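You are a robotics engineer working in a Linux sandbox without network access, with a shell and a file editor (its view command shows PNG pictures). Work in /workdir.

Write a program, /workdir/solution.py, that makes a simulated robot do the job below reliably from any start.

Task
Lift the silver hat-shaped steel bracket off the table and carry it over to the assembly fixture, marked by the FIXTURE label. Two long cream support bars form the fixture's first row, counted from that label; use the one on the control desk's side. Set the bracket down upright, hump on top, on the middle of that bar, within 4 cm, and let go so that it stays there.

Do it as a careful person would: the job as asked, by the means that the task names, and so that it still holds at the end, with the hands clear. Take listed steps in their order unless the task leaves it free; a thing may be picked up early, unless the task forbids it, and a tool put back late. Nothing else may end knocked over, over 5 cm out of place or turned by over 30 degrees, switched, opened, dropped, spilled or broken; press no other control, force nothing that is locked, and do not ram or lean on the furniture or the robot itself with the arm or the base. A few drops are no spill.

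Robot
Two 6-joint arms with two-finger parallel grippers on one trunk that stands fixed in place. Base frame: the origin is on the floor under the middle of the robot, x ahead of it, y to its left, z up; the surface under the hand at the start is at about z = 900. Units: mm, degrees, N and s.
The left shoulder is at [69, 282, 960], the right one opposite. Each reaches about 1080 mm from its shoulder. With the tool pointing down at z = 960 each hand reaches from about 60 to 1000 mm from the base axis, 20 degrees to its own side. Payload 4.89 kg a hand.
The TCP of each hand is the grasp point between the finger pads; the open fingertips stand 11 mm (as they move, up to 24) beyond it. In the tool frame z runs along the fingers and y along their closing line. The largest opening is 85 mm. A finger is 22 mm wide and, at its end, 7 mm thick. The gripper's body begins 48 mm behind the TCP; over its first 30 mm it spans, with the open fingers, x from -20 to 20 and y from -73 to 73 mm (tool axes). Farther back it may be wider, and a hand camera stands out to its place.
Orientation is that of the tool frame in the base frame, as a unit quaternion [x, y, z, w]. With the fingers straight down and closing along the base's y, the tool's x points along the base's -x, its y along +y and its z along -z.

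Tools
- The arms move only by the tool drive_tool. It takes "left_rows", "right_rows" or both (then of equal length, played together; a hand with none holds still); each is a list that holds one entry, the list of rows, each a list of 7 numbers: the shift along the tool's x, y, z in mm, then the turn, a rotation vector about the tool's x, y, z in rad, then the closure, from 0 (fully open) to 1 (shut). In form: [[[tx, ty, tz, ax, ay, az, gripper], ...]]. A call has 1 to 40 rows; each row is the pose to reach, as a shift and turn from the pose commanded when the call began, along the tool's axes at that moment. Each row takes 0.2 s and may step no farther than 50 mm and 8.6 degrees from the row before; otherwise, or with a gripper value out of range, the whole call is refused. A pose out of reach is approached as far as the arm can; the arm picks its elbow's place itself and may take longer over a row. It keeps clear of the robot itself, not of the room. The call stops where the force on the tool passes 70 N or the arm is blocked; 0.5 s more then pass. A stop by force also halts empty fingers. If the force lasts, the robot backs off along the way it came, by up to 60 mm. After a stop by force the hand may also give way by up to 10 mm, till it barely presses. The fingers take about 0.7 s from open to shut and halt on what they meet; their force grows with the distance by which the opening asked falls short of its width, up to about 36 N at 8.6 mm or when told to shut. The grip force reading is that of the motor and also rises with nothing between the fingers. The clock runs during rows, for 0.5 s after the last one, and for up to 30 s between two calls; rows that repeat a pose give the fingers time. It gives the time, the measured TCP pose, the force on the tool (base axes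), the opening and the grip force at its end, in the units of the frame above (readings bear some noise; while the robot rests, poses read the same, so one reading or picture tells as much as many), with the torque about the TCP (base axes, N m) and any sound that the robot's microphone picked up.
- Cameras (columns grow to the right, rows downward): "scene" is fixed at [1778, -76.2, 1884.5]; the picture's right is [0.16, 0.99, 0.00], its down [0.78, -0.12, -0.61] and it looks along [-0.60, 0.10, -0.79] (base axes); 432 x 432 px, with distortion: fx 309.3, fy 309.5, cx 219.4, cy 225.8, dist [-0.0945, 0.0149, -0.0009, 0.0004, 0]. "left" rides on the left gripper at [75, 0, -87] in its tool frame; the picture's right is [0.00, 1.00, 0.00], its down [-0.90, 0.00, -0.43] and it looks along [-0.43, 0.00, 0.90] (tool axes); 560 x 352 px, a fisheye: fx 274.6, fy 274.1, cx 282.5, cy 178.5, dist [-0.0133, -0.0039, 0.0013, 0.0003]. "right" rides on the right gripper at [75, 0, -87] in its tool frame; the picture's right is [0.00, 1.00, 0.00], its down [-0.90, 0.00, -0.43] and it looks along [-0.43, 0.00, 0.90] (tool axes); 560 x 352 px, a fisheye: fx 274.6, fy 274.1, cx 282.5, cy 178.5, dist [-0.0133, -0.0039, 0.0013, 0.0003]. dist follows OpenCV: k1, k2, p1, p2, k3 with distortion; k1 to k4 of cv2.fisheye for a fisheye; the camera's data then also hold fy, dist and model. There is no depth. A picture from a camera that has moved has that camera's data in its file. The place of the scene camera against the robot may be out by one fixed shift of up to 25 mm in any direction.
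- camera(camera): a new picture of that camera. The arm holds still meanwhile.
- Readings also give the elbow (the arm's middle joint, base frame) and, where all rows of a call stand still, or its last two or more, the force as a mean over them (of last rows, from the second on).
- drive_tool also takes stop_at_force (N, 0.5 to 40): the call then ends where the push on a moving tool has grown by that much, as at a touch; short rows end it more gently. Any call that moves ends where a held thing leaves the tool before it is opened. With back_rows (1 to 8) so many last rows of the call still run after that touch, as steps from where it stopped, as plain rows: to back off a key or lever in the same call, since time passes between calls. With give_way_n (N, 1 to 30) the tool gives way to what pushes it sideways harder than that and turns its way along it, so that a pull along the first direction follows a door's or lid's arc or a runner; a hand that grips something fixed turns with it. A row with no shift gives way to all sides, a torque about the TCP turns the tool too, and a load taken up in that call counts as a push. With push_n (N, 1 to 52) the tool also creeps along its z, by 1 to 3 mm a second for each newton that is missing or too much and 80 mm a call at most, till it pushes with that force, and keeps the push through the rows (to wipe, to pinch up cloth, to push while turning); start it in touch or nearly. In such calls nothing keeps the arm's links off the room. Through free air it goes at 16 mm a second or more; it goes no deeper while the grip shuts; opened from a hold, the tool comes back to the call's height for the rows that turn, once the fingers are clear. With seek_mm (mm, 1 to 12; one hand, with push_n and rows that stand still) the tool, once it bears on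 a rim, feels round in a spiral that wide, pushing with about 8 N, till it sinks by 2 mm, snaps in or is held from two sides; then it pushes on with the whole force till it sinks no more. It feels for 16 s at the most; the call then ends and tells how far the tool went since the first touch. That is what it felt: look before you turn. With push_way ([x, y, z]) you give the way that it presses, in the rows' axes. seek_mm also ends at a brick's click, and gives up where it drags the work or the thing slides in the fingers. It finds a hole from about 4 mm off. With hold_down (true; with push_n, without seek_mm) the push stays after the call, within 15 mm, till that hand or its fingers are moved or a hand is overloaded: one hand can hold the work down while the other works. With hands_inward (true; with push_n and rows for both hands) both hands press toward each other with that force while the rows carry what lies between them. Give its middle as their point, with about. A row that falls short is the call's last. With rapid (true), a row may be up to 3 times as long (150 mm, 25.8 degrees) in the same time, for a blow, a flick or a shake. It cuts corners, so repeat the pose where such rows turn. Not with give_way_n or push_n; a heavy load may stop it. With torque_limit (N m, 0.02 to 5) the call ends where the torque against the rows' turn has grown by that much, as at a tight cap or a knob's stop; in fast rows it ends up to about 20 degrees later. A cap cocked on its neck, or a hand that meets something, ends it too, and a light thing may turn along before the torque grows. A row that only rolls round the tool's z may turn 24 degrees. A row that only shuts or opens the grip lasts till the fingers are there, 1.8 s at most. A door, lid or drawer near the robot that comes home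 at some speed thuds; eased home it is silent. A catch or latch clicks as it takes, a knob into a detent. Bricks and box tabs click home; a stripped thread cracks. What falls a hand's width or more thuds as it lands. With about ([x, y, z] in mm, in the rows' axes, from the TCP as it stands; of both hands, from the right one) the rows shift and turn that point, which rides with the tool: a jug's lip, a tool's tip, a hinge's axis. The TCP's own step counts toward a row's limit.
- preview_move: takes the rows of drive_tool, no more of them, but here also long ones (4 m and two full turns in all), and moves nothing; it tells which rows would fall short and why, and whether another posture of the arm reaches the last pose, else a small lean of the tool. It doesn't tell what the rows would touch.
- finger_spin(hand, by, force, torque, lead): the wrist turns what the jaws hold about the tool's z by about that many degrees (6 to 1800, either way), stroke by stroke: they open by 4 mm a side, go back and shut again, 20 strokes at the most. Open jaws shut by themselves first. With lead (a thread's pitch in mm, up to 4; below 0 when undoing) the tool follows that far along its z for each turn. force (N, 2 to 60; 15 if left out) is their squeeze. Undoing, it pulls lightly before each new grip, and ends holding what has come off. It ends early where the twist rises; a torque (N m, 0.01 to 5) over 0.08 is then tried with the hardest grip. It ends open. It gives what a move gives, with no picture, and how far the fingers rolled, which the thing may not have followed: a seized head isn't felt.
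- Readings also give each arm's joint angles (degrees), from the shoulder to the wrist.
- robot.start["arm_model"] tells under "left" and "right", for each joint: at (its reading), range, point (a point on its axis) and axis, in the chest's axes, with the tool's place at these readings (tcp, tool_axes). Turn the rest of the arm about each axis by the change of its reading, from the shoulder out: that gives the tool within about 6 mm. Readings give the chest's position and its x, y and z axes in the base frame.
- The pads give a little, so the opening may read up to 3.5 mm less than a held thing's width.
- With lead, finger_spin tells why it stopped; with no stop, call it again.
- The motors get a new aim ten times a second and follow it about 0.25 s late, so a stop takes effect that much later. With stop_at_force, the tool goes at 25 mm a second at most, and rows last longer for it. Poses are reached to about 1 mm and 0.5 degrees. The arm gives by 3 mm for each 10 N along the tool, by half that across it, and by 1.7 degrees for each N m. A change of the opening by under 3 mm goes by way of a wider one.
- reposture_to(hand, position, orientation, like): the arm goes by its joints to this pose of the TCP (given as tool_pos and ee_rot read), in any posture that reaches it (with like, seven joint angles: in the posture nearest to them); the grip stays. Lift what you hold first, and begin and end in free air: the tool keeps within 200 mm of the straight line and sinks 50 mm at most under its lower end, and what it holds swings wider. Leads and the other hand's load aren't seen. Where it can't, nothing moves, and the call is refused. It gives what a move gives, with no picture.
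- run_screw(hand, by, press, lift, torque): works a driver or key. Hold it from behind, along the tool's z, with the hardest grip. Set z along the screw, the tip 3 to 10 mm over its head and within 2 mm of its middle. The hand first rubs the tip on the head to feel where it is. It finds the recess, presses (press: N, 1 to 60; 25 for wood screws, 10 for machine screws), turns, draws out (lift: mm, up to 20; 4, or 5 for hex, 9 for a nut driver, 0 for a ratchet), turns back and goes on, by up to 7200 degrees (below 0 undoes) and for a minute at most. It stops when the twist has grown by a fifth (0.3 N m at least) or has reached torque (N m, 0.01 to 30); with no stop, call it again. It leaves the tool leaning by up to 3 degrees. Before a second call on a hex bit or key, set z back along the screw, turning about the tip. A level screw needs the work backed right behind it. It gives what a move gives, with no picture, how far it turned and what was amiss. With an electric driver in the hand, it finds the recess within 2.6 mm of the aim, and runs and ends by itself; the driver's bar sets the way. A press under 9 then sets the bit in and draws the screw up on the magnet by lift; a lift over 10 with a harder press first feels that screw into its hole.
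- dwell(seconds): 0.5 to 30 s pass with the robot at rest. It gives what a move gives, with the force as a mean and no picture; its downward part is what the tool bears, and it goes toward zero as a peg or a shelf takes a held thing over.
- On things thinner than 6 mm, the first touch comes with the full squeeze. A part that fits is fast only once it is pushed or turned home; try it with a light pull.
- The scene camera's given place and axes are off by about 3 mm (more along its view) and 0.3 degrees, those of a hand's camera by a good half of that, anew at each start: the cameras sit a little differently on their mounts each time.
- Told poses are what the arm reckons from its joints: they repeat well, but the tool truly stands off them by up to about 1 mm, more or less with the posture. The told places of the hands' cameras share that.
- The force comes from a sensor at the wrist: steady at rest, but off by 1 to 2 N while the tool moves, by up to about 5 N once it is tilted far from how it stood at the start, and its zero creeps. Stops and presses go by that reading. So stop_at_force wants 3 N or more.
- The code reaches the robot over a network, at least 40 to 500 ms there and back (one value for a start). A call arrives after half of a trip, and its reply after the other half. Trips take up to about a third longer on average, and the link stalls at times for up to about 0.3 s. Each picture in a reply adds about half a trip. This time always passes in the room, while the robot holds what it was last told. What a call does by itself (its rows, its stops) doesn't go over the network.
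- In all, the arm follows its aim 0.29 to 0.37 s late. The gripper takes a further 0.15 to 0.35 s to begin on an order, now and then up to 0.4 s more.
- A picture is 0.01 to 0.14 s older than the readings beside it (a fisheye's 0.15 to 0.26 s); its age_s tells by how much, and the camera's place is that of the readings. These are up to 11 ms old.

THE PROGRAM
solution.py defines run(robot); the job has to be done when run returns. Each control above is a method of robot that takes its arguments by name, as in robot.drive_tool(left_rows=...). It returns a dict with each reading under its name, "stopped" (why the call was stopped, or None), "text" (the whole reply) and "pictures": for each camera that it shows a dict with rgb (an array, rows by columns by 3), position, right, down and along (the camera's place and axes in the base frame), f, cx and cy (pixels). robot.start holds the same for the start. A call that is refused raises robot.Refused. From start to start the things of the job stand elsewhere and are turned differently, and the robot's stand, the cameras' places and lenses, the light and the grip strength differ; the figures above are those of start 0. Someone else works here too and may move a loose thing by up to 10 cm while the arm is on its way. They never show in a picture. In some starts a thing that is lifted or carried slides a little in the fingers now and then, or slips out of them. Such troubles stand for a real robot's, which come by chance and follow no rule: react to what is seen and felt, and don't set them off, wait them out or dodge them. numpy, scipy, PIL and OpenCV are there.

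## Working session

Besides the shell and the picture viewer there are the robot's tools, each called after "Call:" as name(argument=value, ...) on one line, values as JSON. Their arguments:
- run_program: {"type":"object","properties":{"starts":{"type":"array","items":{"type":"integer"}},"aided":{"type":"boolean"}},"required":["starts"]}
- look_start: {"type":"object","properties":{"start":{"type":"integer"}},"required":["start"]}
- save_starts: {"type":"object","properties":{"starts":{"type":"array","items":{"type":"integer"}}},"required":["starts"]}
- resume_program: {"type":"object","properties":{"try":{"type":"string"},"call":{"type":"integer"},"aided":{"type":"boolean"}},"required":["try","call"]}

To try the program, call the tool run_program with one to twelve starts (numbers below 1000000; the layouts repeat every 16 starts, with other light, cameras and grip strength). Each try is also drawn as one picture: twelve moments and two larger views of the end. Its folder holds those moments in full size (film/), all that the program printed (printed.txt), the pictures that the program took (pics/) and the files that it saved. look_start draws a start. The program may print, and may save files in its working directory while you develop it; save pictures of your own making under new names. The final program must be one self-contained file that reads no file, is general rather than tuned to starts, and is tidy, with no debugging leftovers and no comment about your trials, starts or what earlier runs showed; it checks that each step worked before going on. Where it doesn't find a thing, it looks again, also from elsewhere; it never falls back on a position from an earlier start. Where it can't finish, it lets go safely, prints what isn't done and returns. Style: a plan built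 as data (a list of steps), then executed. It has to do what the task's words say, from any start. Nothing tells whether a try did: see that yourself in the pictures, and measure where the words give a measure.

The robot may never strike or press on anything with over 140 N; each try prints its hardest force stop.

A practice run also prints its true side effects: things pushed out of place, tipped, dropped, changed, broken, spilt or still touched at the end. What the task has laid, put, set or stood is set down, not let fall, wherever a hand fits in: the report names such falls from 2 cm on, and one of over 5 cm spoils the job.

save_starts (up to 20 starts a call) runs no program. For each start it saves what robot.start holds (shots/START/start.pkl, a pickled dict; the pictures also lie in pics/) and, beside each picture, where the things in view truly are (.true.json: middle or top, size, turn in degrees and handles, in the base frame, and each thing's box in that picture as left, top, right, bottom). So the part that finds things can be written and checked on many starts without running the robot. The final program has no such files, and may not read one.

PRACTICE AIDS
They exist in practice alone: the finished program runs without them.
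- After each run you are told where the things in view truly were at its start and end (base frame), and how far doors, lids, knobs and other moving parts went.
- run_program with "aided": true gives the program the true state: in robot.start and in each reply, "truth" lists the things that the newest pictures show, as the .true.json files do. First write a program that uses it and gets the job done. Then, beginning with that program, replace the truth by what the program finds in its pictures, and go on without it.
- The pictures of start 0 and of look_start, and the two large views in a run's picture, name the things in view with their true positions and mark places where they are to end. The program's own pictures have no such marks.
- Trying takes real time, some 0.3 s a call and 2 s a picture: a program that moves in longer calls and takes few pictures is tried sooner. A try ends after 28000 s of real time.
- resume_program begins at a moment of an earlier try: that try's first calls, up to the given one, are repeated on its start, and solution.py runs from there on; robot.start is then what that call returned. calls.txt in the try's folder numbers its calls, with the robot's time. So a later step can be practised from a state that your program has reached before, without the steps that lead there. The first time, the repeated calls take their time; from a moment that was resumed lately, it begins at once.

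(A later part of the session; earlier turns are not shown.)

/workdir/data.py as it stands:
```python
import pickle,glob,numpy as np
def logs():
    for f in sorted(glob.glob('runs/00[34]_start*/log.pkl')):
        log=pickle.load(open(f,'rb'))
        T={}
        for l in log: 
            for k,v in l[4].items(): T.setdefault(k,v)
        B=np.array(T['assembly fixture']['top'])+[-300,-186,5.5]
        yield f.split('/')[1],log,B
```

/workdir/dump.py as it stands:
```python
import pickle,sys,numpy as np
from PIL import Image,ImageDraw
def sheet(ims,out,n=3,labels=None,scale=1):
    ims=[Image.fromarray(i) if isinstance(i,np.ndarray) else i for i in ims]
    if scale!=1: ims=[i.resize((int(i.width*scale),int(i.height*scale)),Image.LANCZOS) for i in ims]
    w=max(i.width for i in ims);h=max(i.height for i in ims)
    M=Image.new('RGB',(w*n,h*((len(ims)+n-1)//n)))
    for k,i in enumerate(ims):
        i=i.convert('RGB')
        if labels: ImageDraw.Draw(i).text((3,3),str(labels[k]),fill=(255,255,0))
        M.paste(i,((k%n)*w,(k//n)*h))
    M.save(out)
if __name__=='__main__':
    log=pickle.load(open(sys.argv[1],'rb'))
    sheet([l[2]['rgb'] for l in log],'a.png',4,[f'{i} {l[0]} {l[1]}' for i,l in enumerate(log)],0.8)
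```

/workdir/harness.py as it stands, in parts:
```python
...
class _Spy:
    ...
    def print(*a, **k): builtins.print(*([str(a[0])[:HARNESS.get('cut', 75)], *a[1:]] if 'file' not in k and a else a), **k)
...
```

```bash
cd /workdir && cat src/c_find.py src/d_room.py
```

```text
# ---------------------------------------------------------------- finding things

Sighting = namedtuple("Sighting", "pose score shade")


def strongest_apart(sightings, overlap):
    """The clearest sightings first, without those that overlap a clearer one."""
    kept = []
    for sighting in sorted(sightings, key=lambda s: -s.score):
        if not any(overlap(sighting.pose, other.pose) for other in kept):
            kept.append(sighting)
    return kept


def shade_of(views, faces_in, place):
    """Brightness of a thing's faces against the table around it, as most views show it."""
    ring = np.array([(place[0] + 70.0 * np.cos(a), place[1] + 70.0 * np.sin(a), TABLE) for a in np.linspace(0.0, 6.0, 24)])
    ratios = []
    for view in views:
        own, table = view.colours(faces_in(view)).mean(axis=1), view.colours(ring).mean(axis=1)
        if min(len(own), len(table)) >= 6:
            ratios.append(np.percentile(own, 60) / np.percentile(table, 70))
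    return np.median(ratios or [0.0])


def sight_bracket(views, guess, spread):
    pose, score = HAT.fit(views, guess, spread)
    faces_in = lambda view: pose.of(HAT.faces[~HAT.hidden(HAT.faces, pose.inverse().of(view.eye))])
    return Sighting(pose, score, shade_of(views, faces_in, pose.p))


def flat_brackets(search, groups=FLAT):
    """Hat shapes that lie flat on the table."""
    found = []
    for turns in groups:
        for guess in search.guesses(HAT, [HAT.resting(R, TABLE * UP) for R in turns], 12):
            found.append(sight_bracket(search.views, guess, LEVEL_SPREAD))
            found[-1].pose.p[2] = guess.p[2]
    return found


def tumbled_brackets(search, height):
    """Hat shapes in any orientation, with their lowest corner about this high over the table."""
    guesses = [guess for turns in TUMBLED for guess in search.guesses(HAT, [HAT.resting(R, (TABLE + height) * UP) for R in turns], 6)]
    return [sight_bracket(search.views, guess, FREE_SPREAD) for guess in guesses]


def find_bars(views, grid):
    """The tops of the long cream support bars."""
    rests = [pose_at((TABLE + BAR_HEIGHT) * UP, turn("z", yaw) @ turn("y", BAR_SLOPE)) for yaw in range(0, 360, 5)]
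    found = []
    for guess in Search(views, grid).guesses(BAR_TOP, rests, 24):
        pose, score = BAR_TOP.fit(views, guess, (3, 3, 2, 0, 0, 2))
        found.append(Sighting(pose, score, shade_of(views, lambda view: pose.of(BAR_TOP.points * 0.6), pose.p)))
    bright = [bar for bar in found if bar.score > 0.5 and bar.shade > 0.8]
    return [bar.pose for bar in strongest_apart(bright, lambda a, b: np.linalg.norm(a.p - b.p) < 60.0)]


def find_label(views, grid):
    """Where the word FIXTURE lies on the table, or None."""
    word = np.full((160, 560), 255, np.uint8)
    cv2.putText(word, "FIXTURE", (20, 125), cv2.FONT_HERSHEY_SIMPLEX, 4.2, 0, 16)
    left, top, width, height = cv2.boundingRect(255 - word)
    word = cv2.resize(word[top:top + height, left:left + width], (round(104 / grid.step), round(19 / grid.step)),
                      interpolation=cv2.INTER_AREA)
    word = cv2.GaussianBlur(np.pad(word[::-1, ::-1], 3, constant_values=255).astype(np.float32), (0, 0), 0.7)
    best, place = 0.6, None
    for view in views:
        rgb, valid = view.plan_view(grid, TABLE)
        match = cv2.matchTemplate(rgb.mean(axis=2), word, cv2.TM_CCOEFF_NORMED)
        match *= cv2.matchTemplate(valid.astype(np.float32), np.ones_like(word) / word.size, cv2.TM_CCORR) > 0.9
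        index = np.unravel_index(np.argmax(match), match.shape)
        if match[index] > best:
            best, place = match[index], grid.place(np.add(index, np.array(word.shape) // 2), TABLE)
    return place


def find_desk(views, grid):
    """Where the control desk's red-on-yellow switches are, or None."""
    score, window = np.zeros(grid.shape, np.float32), (round(60 / grid.step),) * 2
    for view in views:
        rgb, valid = view.plan_view(grid, TABLE + 80.0)
        r, g, b = np.moveaxis(rgb, -1, 0)
        red, yellow = valid & (r > 1.6 * g + 15) & (r > 1.6 * b + 15), valid & (np.minimum(r, g) > 1.3 * b + 15)
        score = np.maximum(score, np.minimum(*(cv2.blur(mask.astype(np.float32), window) for mask in (red, yellow))))
    index = np.unravel_index(np.argmax(score), score.shape)
    return grid.place(index, TABLE) if score[index] > 0.05 else None


def find_station(views):
    """The station, from its label, its first row of bars and its desk; None unless all of them show."""
    label = find_label(views, Grid((500, 100), (280, 450), 1.5))
    desk = find_desk(views, Grid((650, 0), (300, 700), 4.0))
    bars = find_bars(views, Grid((850, 100), (350, 520)))
    if label is None or desk is None:
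        return None
    for pair in combinations(bars, 2):
        target, other = sorted(pair, key=lambda bar: np.linalg.norm(bar.p - desk))
        along = other.p - target.p
        station = Station(target.p, np.degrees(np.arctan2(-along[0], along[1])))
        ahead, aside, _ = station.frame.inverse().of(label)
        in_line = min(abs(bar.R[:, 0] @ station.frame.R[:, 1]) for bar in pair) > 0.98
        first_from_label = -330.0 < ahead < -200.0 and abs(aside - np.linalg.norm(along) / 2.0) < 40.0
        if in_line and first_from_label and aside > 120.0:
            return station
    return None


# ---------------------------------------------------------------- room to move

# What stands around the bar, measured from its middle: x away from the label, y toward the row's other bar.
#             x from, to    y from, to   height
FURNITURE = {
    "desk":        (-285, -40, -560, -240, 79),
    "desk knobs":  (-262, -110, -560, -262, 112),
    "display":     (-95, -20, -560, -240, 190),
    "desk foot":   (-240, -210, -242, -215, 6),
    "sensor":      (-222, -192, -54, 14, 83),
    "sensor foot": (-240, -190, -48, 26, 45),
    "sensor lead": (-259, -218, -76, -22, 56),
    "post 1":      (-158, -124, -2, 32, 164),
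    "post 1 foot": (-170, -112, -20, 50, 14),
    "post 2":      (-240, -206, 241, 275, 164),
    "post 2 foot": (-250, -196, 222, 294, 14),
    "post 3":      (-300, -250, 420, 470, 164),
    "post 4":      (120, 160, -125, -85, 164),
    "rail":        (-72, 400, -10, 43, 19),
    "bar":         (-15, 15, -57, 57, 80),
    "cylinder":    (-8, 80, 62, 103, 45),
    "locator":     (-13, 13, 136, 162, 97),
    "pin plate":   (-25, 22, 122, 176, 10),
    "far side":    (-170, 400, 255, 600, 110),
    "clamp":       (-45, 45, -185, -115, 175),
    "clamp arm":   (-25, 25, -260, -135, 335),
    "far clamp":   (-160, 160, 455, 640, 335),
    "hoses":       (70, 400, -200, 255, 50),
    "valves":      (150, 400, 90, 255, 110),
}
BLACK = "black bracket"
TABLE_EDGE = -550.0
# The lane of open table that leads round the sensor and between the posts to the bar.
LANE = ((-330, -70), (-280, 112), (-85, 122))


def signed_distance(a, b):
    """The distance to a corner's inside, from the offsets past its two sides."""
    return np.hypot(np.maximum(a, 0.0), np.maximum(b, 0.0)) + np.minimum(np.maximum(a, b), 0.0)


def hand_balls(gap, load=None):
    """The hand, and the bracket at its pose in the tool frame, as balls: x, y, z, radius."""
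    tip, inner = fingertip(gap), gap / 2.0
    half = [(7, inner + 4, tip - 4, 4), (-7, inner + 4, tip - 4, 4), (4, inner + 6, tip - 18, 8), (-4, inner + 6, tip - 18, 8),
            (0, inner + 9, tip - 36, 13), (0, inner + 13, -36, 17), (0, inner + 11, -62, 21), (0, 15, -72, 24)]
    balls = half + [(x, -y, z, r) for x, y, z, r in half]
    balls += [(0, 0, -115, 45), (0, 0, -175, 45), (0, 0, -255, 100), (45, 0, -110, 25), (78, 0, -97, 25)]
    if load is not None:
        balls += [(*point, 1.0) for point in load.of(np.vstack([HAT.corners, HAT.faces[::3]]))]
    return np.array(balls, float)


class Station:
    """The fixture's frame, and where the hand can go among the things that stand there."""

    def __init__(self, bar_place, yaw):
        self.frame = pose_at((*bar_place[:2], TABLE), turn("z", yaw))
        self.boxes = dict(FURNITURE)

    def keep_off(self, name, points):
        local = self.frame.inverse().of(points)
        low, high = local.min(axis=0), local.max(axis=0)
        self.boxes[name] = (low[0], high[0], low[1], high[1], high[2])

    def offsets(self, points, ignore=None):
        """For each point and box: the level distance to the box (negative inside), and the height over its top."""
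        boxes = np.array([box for name, box in self.boxes.items() if name != ignore], float)
        local = self.frame.inverse().of(points)[..., None, :]
        outside = np.maximum(boxes[:, 0:4:2] - local[..., :2], local[..., :2] - boxes[:, 1:4:2])
        return signed_distance(outside[..., 0], outside[..., 1]), local[..., 2] - boxes[:, 4]

    def clearance(self, tool, balls):
        return (signed_distance(*self.offsets(tool.of(balls[:, :3]))) - balls[:, 3:]).min()

    def bears(self, bracket):
        """Whether a bracket could rest at this pose, rather than float, stick in something or fall off the table."""
        points = bracket.of(HAT.points)
        nearest = min(signed_distance(*self.offsets(points, BLACK)).min(), points[:, 2].min() - TABLE)
        return -18.0 < nearest < 10.0 and self.frame.inverse().of(points)[:, 0].min() > TABLE_EDGE + 15.0

    def rise(self, tool, balls, margin):
        """How much higher the tool must be to keep the margin to the table and to everything on it."""
        centres, reach = tool.of(balls[:, :3]), balls[:, 3] + margin
        beside, above = self.offsets(centres)
        short = np.sqrt(np.maximum(reach[:, None] ** 2 - np.maximum(beside, 0.0) ** 2, 0.0)) - above
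        return max(short[beside < reach[:, None]].max(initial=0.0), (TABLE + reach - centres[:, 2]).max())

    def room(self, points, ignore=None):
        """The level distance from each point to the nearest thing or to the table's edge."""
        return np.minimum(self.offsets(points, ignore)[0].min(axis=-1), self.frame.inverse().of(points)[..., 0] - TABLE_EDGE)

    def open_spot(self):
        """The middle of the widest open patch of table in front of the label."""
        points = self.frame.of(Grid((-400, 150), (60, 90), 10.0).points(0.0).reshape(-1, 3))
        return points[np.argmax(self.room(points))]

    def route(self, start, goal, balls, margin, vias=(), low=False):
        """Legs from start to goal: straight up, across over all that is in the way, and straight down."""
        corners = np.array([start.p[:2], *(self.frame.of((*via, 0.0))[:2] for via in vias), goal.p[:2]])
        marks = np.cumsum([0.0, *(np.linalg.norm(np.diff(corners, axis=0), axis=1) + 1e-6)])
        span = max(marks[-1], 3.0 * abs(heading(goal.R) - heading(start.R)), 3.0 * swing(start.R, goal.R))
        shares = np.linspace(0.0, 1.0, int(span / 10.0) + 2)
        heights = start.p[2] + shares * (goal.p[2] - start.p[2])
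        if low:
            heights[1:-1] = heights.min()
        places = np.column_stack([*(np.interp(shares * marks[-1], marks, c) for c in corners.T), heights])
        turns = blend(start.R, goal.R, shares)
        needed = heights + [self.rise(Pose(*pose), balls, margin) for pose in zip(places, turns)]
        places[:, 2] = (needed - span * np.abs(shares[:, None] - shares)).max(axis=1)
        across = [Pose(*pose) for pose in zip(places, turns)]
        return [across[:1], across, [goal]]

    def carrying_route(self, start, goal, balls, margin):
        """The route that keeps a load lowest and longest over open table."""
        def cost(legs):
            places = np.array([pose.p for pose in legs[1]])
            weights = 1.0 + ((places[1:, 2] - TABLE) / 70.0) ** 2 + 5.0 * (self.room(places[1:]) < 45.0)
            return weights @ np.linalg.norm(np.diff(places, axis=0), axis=1)

        choices = [(), LANE, LANE[1:], LANE[2:], LANE[:1], LANE[:0:-1]]
        return min((self.route(start, goal, balls, margin, vias, low=True) for vias in choices), key=cost)
```

```bash
cd /workdir && cat src/e_arm.py src/f_moves.py
```

```text
# ---------------------------------------------------------------- arms

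class Setback(Exception):
    """A step's check failed."""


class Arm:
    """One arm: moves along legs (lists of poses) and keeps its latest readings."""

    def __init__(self, robot, side):
        self.robot, self.side = robot, side
        self.base = np.add(robot.start["chest position"], robot.start["arm_model"][side]["point"][0])
        self.closure = 0.0
        self.note(robot.start)
        self.trail = []

    def note(self, reply):
        self.pose = pose_at(reply[self.side + "_tool_pos"], Rotation.from_quat(reply[self.side + "_ee_rot"]).as_matrix())
        self.gap = reply[self.side + "_finger_gap"]
        return reply["stopped"] if "stopped" in reply else None

    def rows(self, legs, stride=46.0):
        """Evenly spaced rows along each leg."""
        rows, here = [], self.pose
        for leg in legs:
            poses = [here, *leg]
            strides = [max(np.linalg.norm(b.p - a.p) / stride, swing(a.R, b.R) / 8.0) + 1e-6 for a, b in zip(poses, leg)]
            marks = np.cumsum([0.0, *strides])
            if marks[-1] < 0.05 and (rows or leg is not legs[-1]):
                continue
            at = np.linspace(0.0, marks[-1], int(np.ceil(marks[-1])) + 1)[1:]
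            places = np.column_stack([np.interp(at, marks, c) for c in np.transpose([pose.p for pose in poses])])
            turns = Slerp(marks, Rotation.from_matrix([pose.R for pose in poses]))(at)
            rows += [Pose(*pose) for pose in zip(places, turns.as_matrix())]
            here = leg[-1]
        return rows

    def encode(self, rows):
        steps = [self.pose.inverse() @ row for row in rows]
        return {self.side + "_rows": [[[*map(float, step.p), *map(float, Rotation.from_matrix(step.R).as_rotvec()), self.closure]
                                       for step in steps]]}

    def fits(self, tool, station):
        """Whether, for this tool pose, the left arm's shoulder housing stays off the table and its wrist off the fixture."""
        wrist = tool.back(242.0).p
        ahead, aside, _ = wrist - self.base
        bearing = np.degrees(np.arctan2(aside, ahead) + np.arcsin(134.0 / max(np.hypot(ahead, aside), 134.0)))
        outward = turn("z", bearing)[:, 1]
        link = np.cross(tool.R[:, 2], outward)
        wrist -= 100.0 * link / np.linalg.norm(link)
        balls = np.array([(*wrist, 75.0), (*(wrist + 127.0 * outward), 90.0)])
        return bearing < 14.0 and wrist[2] > TABLE + 90.0 and station.clearance(pose_at((0, 0, 0)), balls) > 0.0

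    def reaches(self, legs, station):
        rows = self.rows(legs)
        if not all(self.fits(row, station) for row in rows):
            return False
        return "would fall short" not in self.robot.preview_move(**self.encode(rows[::-len(rows) // 40][::-1]))["text"]

    def drive(self, rows, **options):
        """One call; the places of the rows that were passed join the trail."""
        stopped = self.note(self.robot.drive_tool(**self.encode(rows), **options))
        passed = np.argmin([np.linalg.norm(row.p - self.pose.p) for row in rows[::-1]])
        self.trail += [row.p for row in rows[:len(rows) - passed]]
        return stopped

    def move(self, legs, stride=46.0):
        rows = self.rows(legs, stride)
        for first in range(0, len(rows), 40):
            self.check_arrival(self.drive(rows[first:first + 40]), rows[first:first + 40][-1])

    def check_arrival(self, stopped, goal):
        if stopped or np.linalg.norm(self.pose.p - goal.p) > 6.0:
            raise Setback(stopped or f"the {self.side} hand fell short of its goal")

    def feel(self, goal, force):
        """Go slowly toward the goal; whether the hand met something on the way."""
        rows = self.rows([[goal]], max(4.0, np.linalg.norm(goal.p - self.pose.p) / 38.0))
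        stopped = self.drive(rows, stop_at_force=force)
        if stopped and "force" not in stopped:
            raise Setback(stopped)
        return bool(stopped)

    def wipe(self, shift, force):
        """Shift the hand while it presses down, giving way to whatever it meets."""
        rows = [self.pose] * 3 + self.rows([[self.pose.moved(shift)]], 7.0)
        self.drive(rows, push_n=force, push_way=(-self.pose.R[2]).tolist(), give_way_n=1.5 * force)

    def want_gap(self, gap):
        """Set the opening that the next move goes to."""
        self.closure = float(np.clip(1.0 - gap / OPEN, 0.0, 1.0))

    def set_gap(self, gap):
        self.want_gap(gap)
        self.drive([self.pose] * 3)

    def wait(self, seconds):
        self.note(self.robot.dwell(seconds=seconds))

    def look(self):
        return View(self.robot.camera(camera=self.side)["pictures"][self.side], self.pose, self.gap)


def move_together(robot, goals):
    """Take each arm straight to its goal, all at once."""
    rows = {arm: arm.rows([[goal]]) for arm, goal in goals.items()}
    count = max(map(len, rows.values()))
    call = {}
    for arm, own in rows.items():
        call.update(arm.encode(own + own[-1:] * (count - len(own))))
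    reply = robot.drive_tool(**call)
    stops = {arm: arm.note(reply) for arm in goals}
    for arm, goal in goals.items():
        arm.check_arrival(stops[arm], goal)


# ---------------------------------------------------------------- choosing a move

Grasp = namedtuple("Grasp", "pose width opening cost")
Move = namedtuple("Move", "grasp goal normal onto_bar")

# A grasp that costs more than this leaves the hand no room to spare.
CRAMPED = 130.0
# Tool orientations (yaw, lean) for putting the bracket down on open table; the leaning ones keep the wrist high.
PUT_DOWN = ((-90, 0), (-90, -25), (-90, -50), (90, 0), (90, 25), (90, 45), (90, 60))


def all_grasps():
    """Ways to take the bracket, as tool poses in its frame: across its width, or by the hump's two walls."""
    grasps = []
    for flip in (turn("z", 0), turn("z", 180)):
        for spare, price in ((22.0, 0.0), (12.0, 12.0)):
            for lean in range(-180, 180, 15):
                for (x, z), shallow in product(((0.0, 10.3), *Hat.PROFILE[1:5]), (0.0, 8.0)):
                    tool = pose_at((x, 0.0, z), flip @ turn("y", 180 - lean)).back(4.7 + shallow)
                    grasps.append(Grasp(tool, Hat.WIDTH, Hat.WIDTH + spare, price + abs(x) / 4.0 + 2.0 * shallow))
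            for lean in range(-105, 120, 15):
                tool = pose_at((0, 0, 0), turn("z", 90) @ flip @ turn("y", 180 - lean)).back(15.0)
                lowest = tool.of([(x, 0.0, z) for x in (-11, 11) for z in (-15.0, fingertip(48.0))])[:, 2].min()
                grasps.append(Grasp(tool.moved((-2.0 - lowest) * UP), 48.0, 52.0 + spare, price + 10.0 + max(0.0, 60.0 - abs(lean)) / 2.0))
    return grasps


GRASPS = all_grasps()


def fitting_grasps(station, bracket):
    """The grasps for which the hand has room, each lifted clear of the table and priced by how awkward it is."""
    for grasp in GRASPS:
        tool = bracket @ grasp.pose
        lean = angle_between(-tool.R[:, 2], UP)
        if lean > (65.0 if tool.R[1, 2] > 0.9 * np.linalg.norm(tool.R[:2, 2]) else 40.0):
            continue
        tips = tool.of([(x, y * grasp.width / 2.0, fingertip(grasp.width)) for x in (-11, 11) for y in (-1.3, 1.3)])
        lift = max(0.0, TABLE + 3.0 - tips[:, 2].min())
        tool = tool.moved(lift * UP)
        balls = hand_balls(grasp.opening)
        camera_height = tool.of(balls[-1, :3])[2] - balls[-1, 3] - TABLE
        clearance = min(camera_height, *(station.clearance(tool.back(way), balls) for way in (0.0, 30.0, 60.0, HOVER)))
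        cramped = 4.0 * max(0.0, 10.0 - clearance) + 60.0 * max(0.0, 1.0 - clearance)
        if lift < 7.0 and clearance > -5.0:
            yield grasp._replace(pose=bracket.inverse() @ tool, cost=grasp.cost + lift + lean / 3.0 + cramped)


def possible_moves(station, bracket, bar):
    """Moves in order of merit: onto the bar, else upright onto open table, else laid ready there for turning over."""
    spot, ranked = station.open_spot(), []
    for grasp in fitting_grasps(station, bracket):
        held, start = grasp.pose.inverse(), heading((bracket @ grasp.pose).R)
        if grasp.width == Hat.WIDTH and held.R[2, 2] < -0.99 and abs(grasp.pose.p[0]) < 3.0:
            seats = (bar @ pose_at((0, 0, 0), turn("z", yaw)) @ SEATED @ grasp.pose for yaw in (0, 180))
            goal = max(seats, key=lambda tool: tool.R[:, 0] @ station.frame.R[:, 1])
            ranked.append((grasp.cost + abs(heading(goal.R) - start) / 20.0, Move(grasp, goal, bar.R[:, 2], True)))
        for yaw, lean in PUT_DOWN:
            lying = tool_down(spot, yaw, lean).R @ held.R
            goal = HAT.resting(lying, spot) @ grasp.pose
            tilt = angle_between(lying[:, 2], UP)
            if tilt < (66.0 if grasp.width == Hat.WIDTH else 46.0):
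                merit = 200.0 + tilt / 2.0
            elif tilt > 160.0:
                merit = 400.0 + 180.0 - tilt
            else:
                continue
            if (goal.of(hand_balls(grasp.opening)[-1, :3])[2] > TABLE + 32.0
                    and goal.of([(x, 0.0, fingertip(grasp.width)) for x in (-11, 11)])[:, 2].min() > TABLE + 1.0):
                ranked.append((merit + grasp.cost + abs(lean) / 4.0 + abs(yaw - start) / 20.0, Move(grasp, goal, UP, False)))
    return [move for _, move in sorted(ranked, key=lambda pair: pair[0])]


def possible_drags(station, bracket):
    """Shut fingertips on top of the bracket, each with a level shift that draws it toward open table; the best first."""
    points, balls = bracket.of(HAT.points), hand_balls(0.0)
    gap_after = lambda shift: signed_distance(*station.offsets(points + shift)).min()
    gain = lambda shift: min(station.room(points + shift).min(), 40.0) - station.room(points).min()
    shifts = [length * turn("z", way)[:, 0] for way in range(0, 360, 15) for length in (40.0, 70.0, 100.0)]
    shifts = [shift for shift in shifts if gain(shift) > 8.0
              and min(gap_after(shift * share) for share in np.linspace(0.0, 1.0, 11)) > min(gap_after(0.0), 4.0) - 2.0]
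    on_side = round(bracket.R[2, 1])
    touches = bracket.of([(x, on_side * Hat.WIDTH / 2.0, 0.0) for x in (-23.5, 23.5)] if on_side else [(0.0, 0.0, 10.3)])
    ranked = []
    for shift, touch, yaw, lean in product(sorted(shifts, key=gain)[-8:], touches, range(-200, 140, 20), (0, -12, 12, -24, 24)):
        tool = tool_down(touch, yaw, lean).back(fingertip(0.0))
        passed = [tool.back(way) for way in (30.0, 60.0)] + [tool.moved(shift * share) for share in np.linspace(0.0, 1.0, 5)]
        clearance = min(station.clearance(pose, balls) for pose in passed)
        if clearance > 3.0:
            ranked.append((gain(shift) + 2.0 * min(clearance, 15.0) - abs(lean) / 2.0 - abs(yaw + 45) / 30.0, (tool, shift)))
    return [drag for _, drag in sorted(ranked, key=lambda pair: -pair[0])]
```

```bash
cd /workdir && cat src/g_job.py
```

```text
# ---------------------------------------------------------------- the job

# Pairs of poses (left, right) from which both hands survey the station; each round adds two pairs.
SURVEYS = (
    ((tool_down((560, 220, 1240), 0, 20), tool_down((560, -160, 1240), 0, 20)),
     (tool_down((300, 220, 1220)), tool_down((300, -200, 1220)))),
    ((tool_down((500, 280, 1300), 0, 15), tool_down((500, -80, 1300), 0, 15)),
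     (tool_down((400, 150, 1220)), tool_down((380, -280, 1220)))),
)
RIGHT_PARK = tool_down((570, -300, 1570), 0, 60)
# Places in the station's frame: the nook just before the bar, and where the left hand looks to search the whole table.
NOOK = (-35, 25, 0)
SWEEPS = (((-420, 200), (-420, -40), (-260, 60)), ((-340, -180), (-470, 80), (-330, 240)), ((-110, -110), (-130, 170), (30, 60)))
# Heights at which a fallen bracket may come to rest there.
NOOK_LEVELS = (0, 72, 20, 10, 33, 46, 59)
# Outline support for a clear, a sure and a faint sighting, and the brightness that parts silver from black.
CLEAR, SURE, FAINT, SILVER = 0.5, 0.36, 0.25, 0.75


class Job:
    """What is known so far, and the steps that change it."""

    def __init__(self, robot):
        self.robot = robot
        self.hand, self.idle = Arm(robot, "left"), Arm(robot, "right")
        self.station = self.nook = self.bar = self.bracket = self.move = None
        self.survey, self.bare_views, self.last_places, self.black, self.missed = [], [], [], [], []
        self.holding = False

    # ---- looking

    def way_to(self, goal):
        balls = hand_balls(max(self.hand.gap, OPEN * (1.0 - self.hand.closure)))
        return self.station.route(self.hand.pose, goal, balls, 20.0)

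    def look_at(self, place, yaw, height=220.0):
        """A picture of the place from a clear and reachable pose at this yaw, or None."""
        inward = (self.hand.base - place) * (1, 1, 0)
        for nearer in (0.0, 50.0, 100.0, 150.0):
            tool = tool_down((*place[:2], TABLE + height), yaw)
            tool = tool.moved(45.0 * tool.R[:, 0] + nearer * inward / np.linalg.norm(inward))
            if self.station.rise(tool, hand_balls(OPEN), 20.0) <= 0.0 and self.hand.reaches(legs := self.way_to(tool), self.station):
                self.hand.move(legs)
                return self.hand.look()
        return None

    def look_from(self, outlooks):
        return [view for view in (self.look_at(*outlook) for outlook in outlooks) if view]

    def look_around(self, place):
        yaws = (45, -30, -105) if heading(self.hand.pose.R) > -30.0 else (-105, -30, 45)
        return self.look_from((place, yaw) for yaw in yaws)

    def table_search(self, views, grid):
        return Search(views, grid, self.station.room(grid.points(TABLE), BLACK) > 8.0)

    def discounted(self, sighting):
        """The sighting, less whatever support the bare fixture gives to the same pose."""
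        return sighting._replace(score=sighting.score - max(0.05, HAT.agreement(self.bare_views, sighting.pose) - 0.1))

    def silver_among(self, sightings):
        """The sightings of the silver bracket; a sure one of the black bracket becomes a thing to keep off."""
        silver = []
        for sighting in strongest_apart(sightings + self.black, HAT.overlap):
            upright, on_table = sighting.pose.R[2, 2], sighting.pose.p[2] < TABLE + 18.0
            if on_table and abs(upright) > 0.98 and sighting.shade < SILVER:
                if upright > 0.0 and sighting.score > SURE:
                    self.black = [sighting]
                    self.station.keep_off(BLACK, sighting.pose.of(HAT.corners))
            elif (on_table and upright > 0.98) or self.station.bears(sighting.pose):
                silver.append(sighting)
        return silver

    def likely_places(self):
        """Where the bracket was last, then whatever looks like it in wide views of the table."""
        yield from self.last_places
        grid = Grid(self.station.frame.of((-250, 30, 0)), (320, 420))
        if self.survey:
            views, self.survey = self.survey, []
            sightings = self.silver_among(flat_brackets(self.table_search(views, grid), FLAT[:1]))
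            yield from (sighting.pose.p for sighting in sightings[:2] if sighting.score > FAINT)
        for sweep in SWEEPS:
            if views := self.look_from((self.station.frame.of((x, y, 0)), 0, 270.0) for x, y in sweep):
                sightings = self.silver_among(flat_brackets(self.table_search(views, grid)))
                yield from (sighting.pose.p for sighting in sightings[:2] if sighting.score > FAINT)
        yield self.nook

    def inspect(self, place):
        """The pose of the silver bracket near the place, as seen from three sides, or None."""
        views = self.look_around(place)
        if len(views) < 2:
            return None
        sightings = flat_brackets(self.table_search(views, Grid(place, 190)))
        for flat in self.silver_among(sightings)[:2]:
            tilted = sight_bracket(views, flat.pose, FREE_SPREAD)
            if swing(flat.pose.R, tilted.pose.R) > 7.0:
                sightings.append(self.discounted(tilted))
        search = Search(views, Grid(place, 150, 3.0), bare=self.bare_views)
        for height in NOOK_LEVELS if place is self.nook else (0,):
            if any(sighting.score > CLEAR for sighting in self.silver_among(sightings)):
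                break
            sightings += [self.discounted(s) for s in tumbled_brackets(search, height) if self.station.bears(s.pose)]
        return next((sighting.pose for sighting in self.silver_among(sightings) if sighting.score > SURE), None)

    def follow_bracket(self, leeway):
        """Look again; the bracket must still be where it was."""
        sighting = sight_bracket([self.hand.look()], self.bracket, (2, 2, 1.5, 0, 0, 1.5))
        if sighting.score < 0.3 or np.linalg.norm((sighting.pose.p - self.bracket.p)[:2]) > leeway:
            raise Setback("the bracket is no longer where it was")
        self.bracket = Pose(np.append(sighting.pose.p[:2], self.bracket.p[2]), sighting.pose.R)

    # ---- handling

    def open_moves(self):
        """The moves that the arm has room for, without those whose grasp has just failed."""
        def is_open(move):
            tool = self.bracket @ move.grasp.pose
            return (self.hand.fits(tool, self.station) and self.hand.fits(move.goal, self.station)
                    and not any(np.linalg.norm(tool.p - old.p) < 15.0 and swing(tool.R, old.R) < 20.0 for old in self.missed))

        return list(filter(is_open, possible_moves(self.station, self.bracket, self.bar)))

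    def approach(self, short_by):
        """Feel the way along the fingers to this far short of the grasp."""
        goal = (self.bracket @ self.move.grasp.pose).back(short_by)
        if self.hand.feel(goal, 5.0) and np.linalg.norm(goal.p - self.hand.pose.p) > 7.0:
            raise Setback("the fingers met something beside the bracket")

    def check_hold(self):
        if abs(self.hand.gap - self.move.grasp.width) > 5.0:
            raise Setback("the bracket is not held as it should be")

    def loaded_balls(self):
        return hand_balls(self.hand.gap, self.move.grasp.pose.inverse())

    # ---- steps

    def find_fixture(self):
        views = []
        for pairs in SURVEYS:
            for left, right in pairs:
                move_together(self.robot, {self.hand: left, self.idle: right})
                views += [self.hand.look(), self.idle.look()]
            self.station, self.survey = find_station(views), views[-2:]
            if self.station:
                return
        raise Setback("the label, the first row of bars and the desk were not all seen")

    def park_right_hand(self):
        self.idle.move([[RIGHT_PARK]])

    def measure_bar(self):
        self.nook = self.station.frame.of(NOOK)
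        self.bare_views = self.look_around(self.nook)
        if len(self.bare_views) < 2:
            raise Setback("the hand cannot get near the bar")
        guess = self.station.frame @ pose_at(BAR_HEIGHT * UP, turn("z", 90) @ turn("y", BAR_SLOPE))
        self.bar, score = BAR_TOP.fit(self.bare_views, guess, (3, 3, 1.5, 0, 0, 0))
        if score < 0.5:
            raise Setback("the bar does not show clearly from near by")
        self.station.frame = self.station.frame.moved((self.bar.p - guess.p) * (1, 1, 0))

    def find_bracket(self):
        self.hand.want_gap(OPEN)
        tried = []
        for place in self.likely_places():
            if np.linalg.norm((place - self.nook)[:2]) < 120.0:
                place = self.nook
            if all(np.linalg.norm((place - other)[:2]) > 60.0 for other in tried):
                tried.append(place)
                self.bracket = self.inspect(place)
                if self.bracket:
                    self.last_places = [self.bracket.p]
                    return
        raise Setback("the silver bracket was not seen")

    def make_room(self):
        """Where the hand has no room to take the bracket, press a fingertip on it and draw it out."""
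        missed_here = any(np.linalg.norm(tool.p - self.bracket.p) < 45.0 for tool in self.missed)
        if not missed_here and any(move.grasp.cost < CRAMPED for move in self.open_moves()[:1]):
            return
        self.hand.want_gap(2.0)
        for tool, shift in possible_drags(self.station, self.bracket)[:20]:
            legs = self.way_to(tool.back(60.0))
            if self.hand.reaches([*legs, [tool], [tool.moved(shift)]], self.station):
                self.hand.move(legs)
                if self.hand.feel(tool.back(-10.0), 4.0):
                    self.hand.wipe(shift, 8.0)
                self.last_places, self.missed = [self.bracket.p + shift], []
                raise Setback("the bracket first had to be drawn out of a tight place")

    def reach_bracket(self):
        for self.move in self.open_moves()[:30]:
            tool = self.bracket @ self.move.grasp.pose
            self.hand.want_gap(self.move.grasp.opening)
            legs = self.way_to(tool.back(HOVER))
            if self.hand.reaches([*legs, [tool]], self.station):
                break
        else:
            raise Setback("the hand has no room to take the bracket where it lies")
        self.missed.append(tool)
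        self.hand.move(legs)
        self.follow_bracket(9.0)
        self.approach(36.0)
        self.follow_bracket(6.0)
        self.approach(0.0)
        self.follow_bracket(8.0)

    def grip(self):
        self.hand.set_gap(0.0)
        self.check_hold()
        self.holding, self.missed = True, []

    def lift(self):
        self.hand.move([[self.hand.pose.moved(CARRY_MARGIN * UP)]])
        self.check_hold()

    def carry(self):
        over_goal = self.move.goal.moved(LAST_STRETCH * self.move.normal)
        self.hand.move(self.station.carrying_route(self.hand.pose, over_goal, self.loaded_balls(), CARRY_MARGIN))
        self.check_hold()

    def set_down(self):
        if not self.hand.feel(self.move.goal.moved(-14.0 * self.move.normal), 4.0):
            raise Setback("nothing took the bracket's weight")
        self.check_hold()

    def let_go(self):
        self.hand.set_gap(self.move.grasp.opening)
        self.holding = False
        self.last_places = [(self.move.goal @ self.move.grasp.pose.inverse()).p]
        if self.hand.gap < self.move.grasp.width + 5.0:
            raise Setback("the fingers did not open")
        self.hand.move([[self.hand.pose.back(45.0)]], 25.0)

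    def check_result(self):
        if not self.move.onto_bar:
            raise Setback("the bracket was first laid on open table")
        views = [self.hand.look()]
        self.hand.want_gap(OPEN)
        views += self.look_from([(self.bar.p + (-30, 0, 0), -45)])
        sighting = self.discounted(sight_bracket(views, self.bar @ SEATED, (3, 3, 2, 2, 2, 2)))
        seat = self.bar.inverse() @ sighting.pose
        along, across, _ = seat.p
        if sighting.score < SURE or abs(along) > 15.0 or abs(across) > 8.0 or seat.R[2, 2] < 0.98 or abs(seat.R[0, 0]) < 0.94:
            raise Setback("the bracket does not sit on the middle of the bar")
        print(f"The bracket stands upright on the bar, {np.hypot(along, across):.0f} mm from its middle.")

    def withdraw(self):
        self.hand.move(self.way_to(tool_down(self.station.frame.of((-260, 130, 280)), -45)))

    # ---- after a setback

    def free_hand(self):
        """Bring the hand back to a safe state: empty, and off the work."""
        if self.holding:
            self.hand.wait(0.6)
            if self.hand.gap > 8.0:
                self.put_aside()
                self.last_places = [self.hand.pose.p]
            else:
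                self.last_places = [self.hand.trail[rows_back] for rows_back in (-5, -1)]
            self.holding = False
        elif self.hand.closure == 1.0:
            self.hand.set_gap(self.move.grasp.opening)
        if self.station and self.hand.pose.p[2] < TABLE + 160.0:
            self.hand.move([[self.hand.pose.back(45.0)]], 25.0)

    def put_aside(self):
        """Lower what the fingers hold onto open table, by touch, and open them."""
        over_spot = Pose(self.station.open_spot() + 90.0 * UP, self.hand.pose.R)
        self.hand.move(self.station.carrying_route(self.hand.pose, over_spot, self.loaded_balls(), 2.0 * CARRY_MARGIN))
        self.hand.feel(over_spot.moved(-70.0 * UP), 4.0)
        self.hand.set_gap(OPEN)


# Each step names the step to go back to when its check fails, and how often that may happen.
Step = namedtuple("Step", "name act back_to patience")
FIND_FIXTURE, FIND_BRACKET, WITHDRAW = "find the fixture", "find the silver bracket", "take the hand clear"
PLAN = [
    Step(FIND_FIXTURE, Job.find_fixture, FIND_FIXTURE, 2),
    Step("park the right hand", Job.park_right_hand, FIND_FIXTURE, 1),
    Step("measure the bar on the desk's side", Job.measure_bar, FIND_FIXTURE, 2),
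    Step(FIND_BRACKET, Job.find_bracket, FIND_BRACKET, 2),
    Step("see that the hand has room", Job.make_room, FIND_BRACKET, 10),
    Step("reach for the bracket", Job.reach_bracket, FIND_BRACKET, 12),
    Step("grip the bracket", Job.grip, FIND_BRACKET, 8),
    Step("lift the bracket", Job.lift, FIND_BRACKET, 20),
    Step("carry the bracket", Job.carry, FIND_BRACKET, 20),
    Step("set the bracket down", Job.set_down, FIND_BRACKET, 8),
    Step("let go", Job.let_go, FIND_BRACKET, 3),
    Step("check that it stays on the middle of the bar", Job.check_result, FIND_BRACKET, 15),
    Step(WITHDRAW, Job.withdraw, WITHDRAW, 1),
]


def attempt(robot, act, job):
    """Run one action; the reason why it failed, or None."""
    try:
        act(job)
    except (Setback, robot.Refused) as reason:
        return str(reason)
    return None


def run(robot):
    job = Job(robot)
    names, setbacks = [step.name for step in PLAN], Counter()
    index = 0
    while index < len(PLAN):
        step = PLAN[index]
        reason = attempt(robot, step.act, job)
        if reason is None:
            index += 1
            continue
        print(f"{step.name}: {reason}")
        for _ in range(3):
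            if attempt(robot, Job.free_hand, job) is None:
                break
        index = names.index(step.back_to)
        setbacks[step.name] += 1
        if setbacks[step.name] > step.patience:
            if job.station:
                attempt(robot, Job.withdraw, job)
            print("Not done: " + "; ".join(names[index:]) + ".")
            return
    print("Done.")
```

```bash
cd /workdir && cat t_tum2.py t_ins.py dev.py | head -120; cat harness.py; cp -r src src_bak018; python - <<'E'
import glob,json,collections
z=collections.Counter()
for f in sorted(glob.glob('shots/*/pics/*scene.true.json'))[:3]:
    print(f, open(f).read()[:1500])
E
```

```text
from dev import *
from t_ins import V
import multiprocessing as mp
cv2.setNumThreads(1)
def cases():
    for f in sorted(glob.glob('runs/01[2-9]*/views.pkl')+glob.glob('runs/02*/views.pkl')):
        L=pickle.load(open(f,'rb')); M=[l for l in L if l['step'].startswith('measure')][-3:]; seen=[]
        for i in range(len(L)-2):
            tri=L[i:i+3]
            if all(l['step'].startswith('find the silver') and min(np.linalg.norm(l['tool'][0]-m['tool'][0]) for m in M)<25 for l in tri):
                t=tri[-1]['truth']['silver hat bracket']; rel=np.array(t['centre'])-tri[0]['bar'][0]*[1,1,0]-[0,0,900]
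                if t['centre'] not in seen and (min(abs(t['tilt']-a) for a in (0,90,180))>3 or rel[2]>27) and np.linalg.norm(rel[:2]-NOOK[:2])<170:
                    seen.append(t['centre']); yield f,i
def one(a):
    f,i=a; L=pickle.load(open(f,'rb')); bare=[V(l) for l in L if l['step'].startswith('measure')][-3:]; views=[V(l) for l in L[i:i+3]]; t=L[i+2]['truth']['silver hat bracket']
    j=Job.__new__(Job); j.station=Station(L[i]['bar'][0],0); j.bare_views=bare; j.black=[]; j.nook=j.station.frame.of(NOOK)
    t0=time.time(); S=[]; keep=j.silver_among
    def sa(s): S[:]=keep(s); return S
    j.silver_among=sa; j.look_around=lambda p:views; j.inspect(j.nook)
    return f"{f[5:16]} {i} {np.round(np.array(t['centre'])-j.station.frame.p).astype(int)} t{t['tilt']} {time.time()-t0:.0f}s: "+' | '.join(f"e{np.linalg.norm(s.pose.p-t['centre']):.0f} t{angle_between(s.pose.R[:,2],UP):.0f} {s.score:.2f}" for s in S[:3])
if __name__=='__main__':
    with mp.Pool(2) as P:
        for r in P.imap(one,list(cases())): print(r)
from dev import *
def triples(pat='runs/01*/views.pkl'):
    for f in sorted(glob.glob(pat)):
        L=pickle.load(open(f,'rb')); run=[]
        for i,l in enumerate(L+[dict(step='')]):
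            if l['step'].startswith('find the silver'): run.append((i,l))
            else:
                if len(run)>=3: yield f,[r[1] for r in run[-3:]],run[-1][0]
                run=[]
def V(l): return View(l['pic'],Pose(*l['tool']),l['gap'])
def slack(views,pose,sp=1.5):
    out=[]
    for v in views:
        a,b=np.meshgrid(*[np.arange(-2,2.1,1)*sp]*2)
        sh=a.reshape(-1,1)*v.axes[0]+b.reshape(-1,1)*v.axes[1]
        sh=np.vstack([[0,0,0],sh])
        out.append(HAT.support([v],pose.p+sh,np.repeat(pose.R[None],len(sh),0)).max())
    return out
if __name__=='__main__':
  for f,ls,i in triples():
    views=[V(l) for l in ls]; t=ls[-1]['truth']['silver hat bracket']; bar=Pose(*ls[0]['bar'])
    st=Station(bar.p,0); c=np.mean([v.tool.p-45*v.tool.R[:,0] for v in views],axis=0)
    g=Grid(c,190); S=strongest_apart(resting_brackets(views,g,RESTS,TABLE,st.room(g.points(TABLE))>5),HAT.overlap)
    print(f[5:16],i,t['centre'],' | '.join(f"{np.round(s.pose.p).astype(int)} t{angle_between(s.pose.R[:,2],UP):.0f} {s.score:.2f} {np.round(slack(views,s.pose,1.0),2)}" for s in S[:3]))
import sys,time,glob,pickle
for f in sorted(glob.glob('/workdir/src/*.py')): exec(compile(open(f).read(),f,'exec'))
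from data import logs
from dump import sheet
def mkpic(pic,gap):
    ax=np.array([pic['right'],pic['down'],pic['along']])
    C=np.array([[0,1,0],[-.9,0,-.4329],[-.4329,0,.9]]); C/=np.linalg.norm(C,axis=1)[:,None]
    R=ax.T@C; p=np.array(pic['position'])-R@[75,0,-87]
    return View(pic,Pose(p,R),gap)
def mk(l):
    return mkpic(l[2],{'fix':85,'survey':85,'bar':85,'high':85,'mid':66.4,'low':66.4,'at':66.4,'open':66.4,'placed':66.4}.get(l[0],43.7))
def draw(v,pose,col=(255,0,0),o=None,shape=None):
    shape=shape or HAT
    o=np.ascontiguousarray(v.picture['rgb'].copy()) if o is None else o
    px=v.project(pose.of(shape.points[shape.seen_from(pose.inverse().of(v.eye))]))
    for p in px: cv2.circle(o,(int(round(p[0])),int(round(p[1]))),0,col,-1)
    return o


# ======== practice harness (not part of the final program)
import pickle, time as _time
HARNESS = @OPTS@
_run = run
class _Spy:
    def __init__(self, robot):
        self.r = robot; self.start = robot.start; self.Refused = robot.Refused; self.T = {}; self.log = []; self.clock = 0
        self.full = open('full.txt', 'w'); self.step = ''; self.job = None; self.drops = 0; self.upd(robot.start)
        self.rng = np.random.default_rng(int(abs(robot.start['left_tool_pos'][0] * 10 + robot.start['pictures']['left']['rgb'].sum())) + HARNESS.get('seed', 0))
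    def upd(self, r):
        for t in r.get('truth', []): self.T[t['name']] = t
        self.clock = r.get('clock', self.clock); return r
    def b(self):
        t = self.T.get('silver hat bracket'); return '' if not t else f"B {t['centre']} {t['yaw']} {t['tilt']}"
    def say(self, *a): print(*a, file=self.full, flush=True)
    def show(self, what, r):
        self.say(r['clock'], self.step[:12], what, r['left_tool_pos'], 'gap', r['left_finger_gap'], 'F', r['left_wrist_force'], 'J', [round(j) for j in r['left_joint angles']], (r['stopped'] or '')[:70], r.get('heard') or '', self.b())
        if 'WIPE' in what: self.say(r['text'][:600])
        if r['stopped'] and ('blocked' in r['stopped'] or ('force' in r['stopped'] and 'asked' not in r['stopped'])): print('!!', self.clock, r['stopped'][:120])
    def drive_tool(self, **k):
        if self.step.startswith('carry') and self.drops < HARNESS.get('drops', 0) and self.job.move.onto_bar:
            self.drops += 1; rows = k['left_rows'][0]; lo, hi = HARNESS.get('where', (0, 1))
            at = len(rows) - 1 - int(self.rng.integers(lo, hi + 1))
            for row in rows[max(at, 0):]: row[6] = 0.42
            k['left_rows'] = [rows[:max(at, 0) + 3]]
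            r = self.upd(self.r.drive_tool(**k)); self.show('TESTDROP', r)
            r = self.upd(self.r.drive_tool(left_rows=[[[0, 0, 0, 0, 0, 0, 0.42]] * 2 + [[0, 0, -15, 0, 0, 0, 0.42], [0, 0, -30, 0, 0, 0, 1.0]]])); r['stopped'] = 'test drop'; return r
        r = self.upd(self.r.drive_tool(**k)); self.show('n%d' % len((k.get('left_rows') or k['right_rows'])[0]) + ('g' if 'stop_at_force' in k else 'WIPE' if 'push_n' in k else ''), r); return r
    def dwell(self, **k): r = self.upd(self.r.dwell(**k)); self.show('dwell', r); return r
    def preview_move(self, **k):
        r = self.r.preview_move(**k)
        if 'would fall short' in r['text']: self.say('   preview', r['text'][:150])
        return r
    def camera(self, camera):
        r = self.upd(self.r.camera(camera=camera)); arm = self.job.hand if camera == 'left' else self.job.idle
        self.log.append(dict(step=self.step, pic=r['pictures'][camera], tool=tuple(arm.pose), gap=arm.gap, truth=dict(self.T), clock=self.clock, bar=self.job.bar and tuple(self.job.bar)))
        self.say('   pic', len(self.log) - 1, self.b()); return r
def run(robot):
    global attempt, sight_bracket, print
    import builtins
    def print(*a, **k): builtins.print(*([str(a[0])[:HARNESS.get('cut', 75)], *a[1:]] if 'file' not in k and a else a), **k)
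    spy = _Spy(robot); plain = attempt; names = {s.act: s.name for s in PLAN}
    def attempt(rb, act, job):
        spy.job = job; spy.step = names.get(act, 'free hand'); t0 = _time.process_time()
        reason = plain(rb, act, job); spy.say('==', spy.step, '->', reason, 'cpu %.1f' % (_time.process_time() - t0))
        if act is Job.find_bracket and reason is None:
            p = job.bracket; t = spy.T.get('silver hat bracket'); line = f'@ {np.round(p.p - job.station.frame.p).astype(int)} y{p.yaw:.0f} t{angle_between(p.R[:, 2], UP):.0f}' + (f" e{np.linalg.norm(p.p - t['centre']):.0f} t{t['tilt']}" if t else ''); spy.say(line)
            if HARNESS.get('loud'): print(line)
        if act is Job.reach_bracket and job.move: spy.say('move', job.move.onto_bar, np.round(job.move.grasp.pose.p), np.round(job.move.grasp.pose.R[:, 2], 2), job.move.grasp[1:], np.round(job.move.goal.p), np.round(job.move.goal.R[:, 2], 2))
        return reason
    silver = Job.silver_among
    def silver_among(job, sightings):
        spy.say('   seen', ' | '.join(f'{np.round(s.pose.p).astype(int)} t{angle_between(s.pose.R[:, 2], UP):.0f} {s.score:.2f}/{s.shade:.2f}' for s in strongest_apart(sightings, HAT.overlap)[:4])); return silver(job, sightings)
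    Job.silver_among = silver_among
    follow = Job.follow_bracket
    def follow_bracket(job, leeway):
        global sight_bracket
        keep = sight_bracket
        def sight_bracket(v, g, sp):
            s = keep(v, g, sp); spy.say('   follow', np.round(s.pose.p, 1), 'shift', np.round(s.pose.p - g.p, 1), '%.2f/%.2f' % (s.score, s.shade)); return s
        try: follow(job, leeway)
        finally: sight_bracket = keep
    Job.follow_bracket = follow_bracket
    globals().update(HARNESS.get('set', {}))
    for i, st in enumerate(PLAN):
        for k, v in HARNESS.get('patience', {}).items():
            if st.name.startswith(k): PLAN[i] = st._replace(patience=v)
    try: _run(spy)
    finally: pickle.dump(spy.log, open('views.pkl', 'wb'))
shots/0/pics/000_scene.true.json {"time_s": 0.0, "things": [{"name": "silver hat bracket", "centre": [400.0, 250.0, 911.0], "size": [90.0, 44.0, 22.0], "yaw": 5.0, "tilt": 0, "foot_top_z": [900.0, 922.0], "box": [233, 122, 244, 133]}, {"name": "assembly fixture", "top": [1070.0, 180.0, 970.0], "size": [550.0, 1110.0], "yaw": -90.0}, {"name": "fixture clamp switch", "centre": [533.0, -290.0, 988.0], "handles": [[533.0, -290.0, 995.0]], "moves": "turns", "axis": [0.0, 0.0, -1.0], "pivot": [533.0, -290.0, 976.0], "now": 0.0, "shut_open": [0.0, 90.0], "box": [129, 134, 137, 144]}, {"name": "black hat bracket", "centre": [360.0, -37.0, 911.0], "size": [90.0, 44.0, 22.0], "yaw": -90.0, "tilt": 0, "foot_top_z": [900.0, 922.0], "box": [176, 122, 193, 132]}, {"name": "main switch", "centre": [625.0, -290.0, 988.0], "handles": [[625.0, -290.0, 995.0]], "moves": "turns", "axis": [0.0, 0.0, -1.0], "pivot": [625.0, -290.0, 976.0], "now": 90.0, "shut_open": [0.0, 90.0]}, {"name": "front right clamp arm", "centre": [770.0, -182.0, 1136.0], "moves":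 "turns", "axis": [1.0, 0.0, 0.0], "pivot": [770.0, -150.0, 1048.0], "now": 115.0, "shut_open": [0.0, 115.0], "box": [134, 117, 166, 158]}, {"name": "gun test button", "centre": [533.0, -390.0, 983.0], "handles": [[533.0, -390.0, 988.0]], "moves": "slides", "axis": [0.0, 0.0, -1.0], "now": -0.0, "shut_open": [0.0, 4.0]}, {"name": "far clamp switch", "centre": [625.0, -390.0, 988.0], "handles": [[625.0, -390.0, 995.0]], "moves": "turns", "axis": [0.0, 0.0, -1.0], "pivot": [625.0, 
shots/1/pics/000_scene.true.json {"time_s": 0.0, "things": [{"name": "silver hat bracket", "centre": [297.0, 197.0, 911.0], "size": [90.0, 44.0, 22.0], "yaw": -76.0, "tilt": 0, "foot_top_z": [900.0, 922.0], "box": [140, 124, 159, 136]}, {"name": "assembly fixture", "top": [1070.0, 180.0, 970.0], "size": [550.0, 1110.0], "yaw": -90.0}, {"name": "black hat bracket", "centre": [360.0, -60.0, 911.0], "size": [90.0, 44.0, 22.0], "yaw": -90.0, "tilt": 0, "foot_top_z": [900.0, 922.0], "box": [97, 150, 119, 160]}, {"name": "fixture clamp switch", "centre": [533.0, -290.0, 988.0], "handles": [[533.0, -290.0, 995.0]], "moves": "turns", "axis": [0.0, 0.0, -1.0], "pivot": [533.0, -290.0, 976.0], "now": 0.0, "shut_open": [0.0, 90.0], "box": [64, 179, 74, 191]}, {"name": "front left clamp arm", "centre": [770.0, 542.0, 1136.0], "moves": "turns", "axis": [-1.0, 0.0, 0.0], "pivot": [770.0, 510.0, 1048.0], "now": 115.0, "shut_open": [0.0, 115.0], "box": [264, 77, 289, 124]}, {"name": "main switch", "centre": [625.0, -290.0, 988.0], "handles": [[625.0, -290.0, 995.0]], "moves": "turns", "axis": [0.0, 0.0, -1.0], "pivot": [625.0, -290.0, 976.0], "now": 90.0, "shut_open": [0.0, 90.0]}, {"name": "front right clamp arm", "centre": [770.0, -182.0, 1136.0], "moves": "turns", "axis": [1.0, 0.0, 0.0], "pivot": [770.0, -150.0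, 1048.0], "now": 115.0, "shut_open": [0.0, 115.0], "box": [96, 142, 133, 190]}, {"name": "gun test button", "centre": [533.0, -390.0, 983.0], "handles": [[533.0, -390.0, 988.0]], "moves": "slides", "axis": [0.0, 
shots/10/pics/000_scene.true.json {"time_s": 0.0, "things": [{"name": "silver hat bracket", "centre": [370.0, 76.0, 911.0], "size": [90.0, 44.0, 22.0], "yaw": -39.0, "tilt": 0, "foot_top_z": [900.0, 922.0], "box": [291, 160, 314, 172]}, {"name": "assembly fixture", "top": [1020.0, 130.0, 970.0], "size": [550.0, 1110.0], "yaw": -90.0}, {"name": "fixture clamp switch", "centre": [483.0, -340.0, 988.0], "handles": [[483.0, -340.0, 995.0]], "moves": "turns", "axis": [0.0, 0.0, -1.0], "pivot": [483.0, -340.0, 976.0], "now": 0.0, "shut_open": [0.0, 90.0]}, {"name": "front right clamp arm", "centre": [720.0, -233.0, 1136.0], "moves": "turns", "axis": [1.0, 0.0, 0.0], "pivot": [720.0, -200.0, 1048.0], "now": 115.0, "shut_open": [0.0, 115.0], "box": [188, 105, 215, 159]}, {"name": "main switch", "centre": [575.0, -340.0, 988.0], "handles": [[575.0, -340.0, 995.0]], "moves": "turns", "axis": [0.0, 0.0, -1.0], "pivot": [575.0, -340.0, 976.0], "now": 90.0, "shut_open": [0.0, 90.0]}, {"name": "gun test button", "centre": [483.0, -440.0, 983.0], "handles": [[483.0, -440.0, 988.0]], "moves": "slides", "axis": [0.0, 0.0, -1.0], "now": -0.0, "shut_open": [0.0, 4.0]}, {"name": "far clamp switch", "centre": [575.0, -440.0, 988.0], "handles": [[575.0, -440.0, 995.0]], "moves": "turns", "axis": [0.0, 0.0, -1.0], "pivot": [575.0, -440.0, 976.0], "now": 90.0, "shut_open": [0.0, 90.0]}, {"name": "emergency stop button", "centre": [575.0, -540.0, 1001.0], "handles": [[575.0, -540.0, 1010.0]], "moves": "slides", "axis": [0.0, 0.0, -1.
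```

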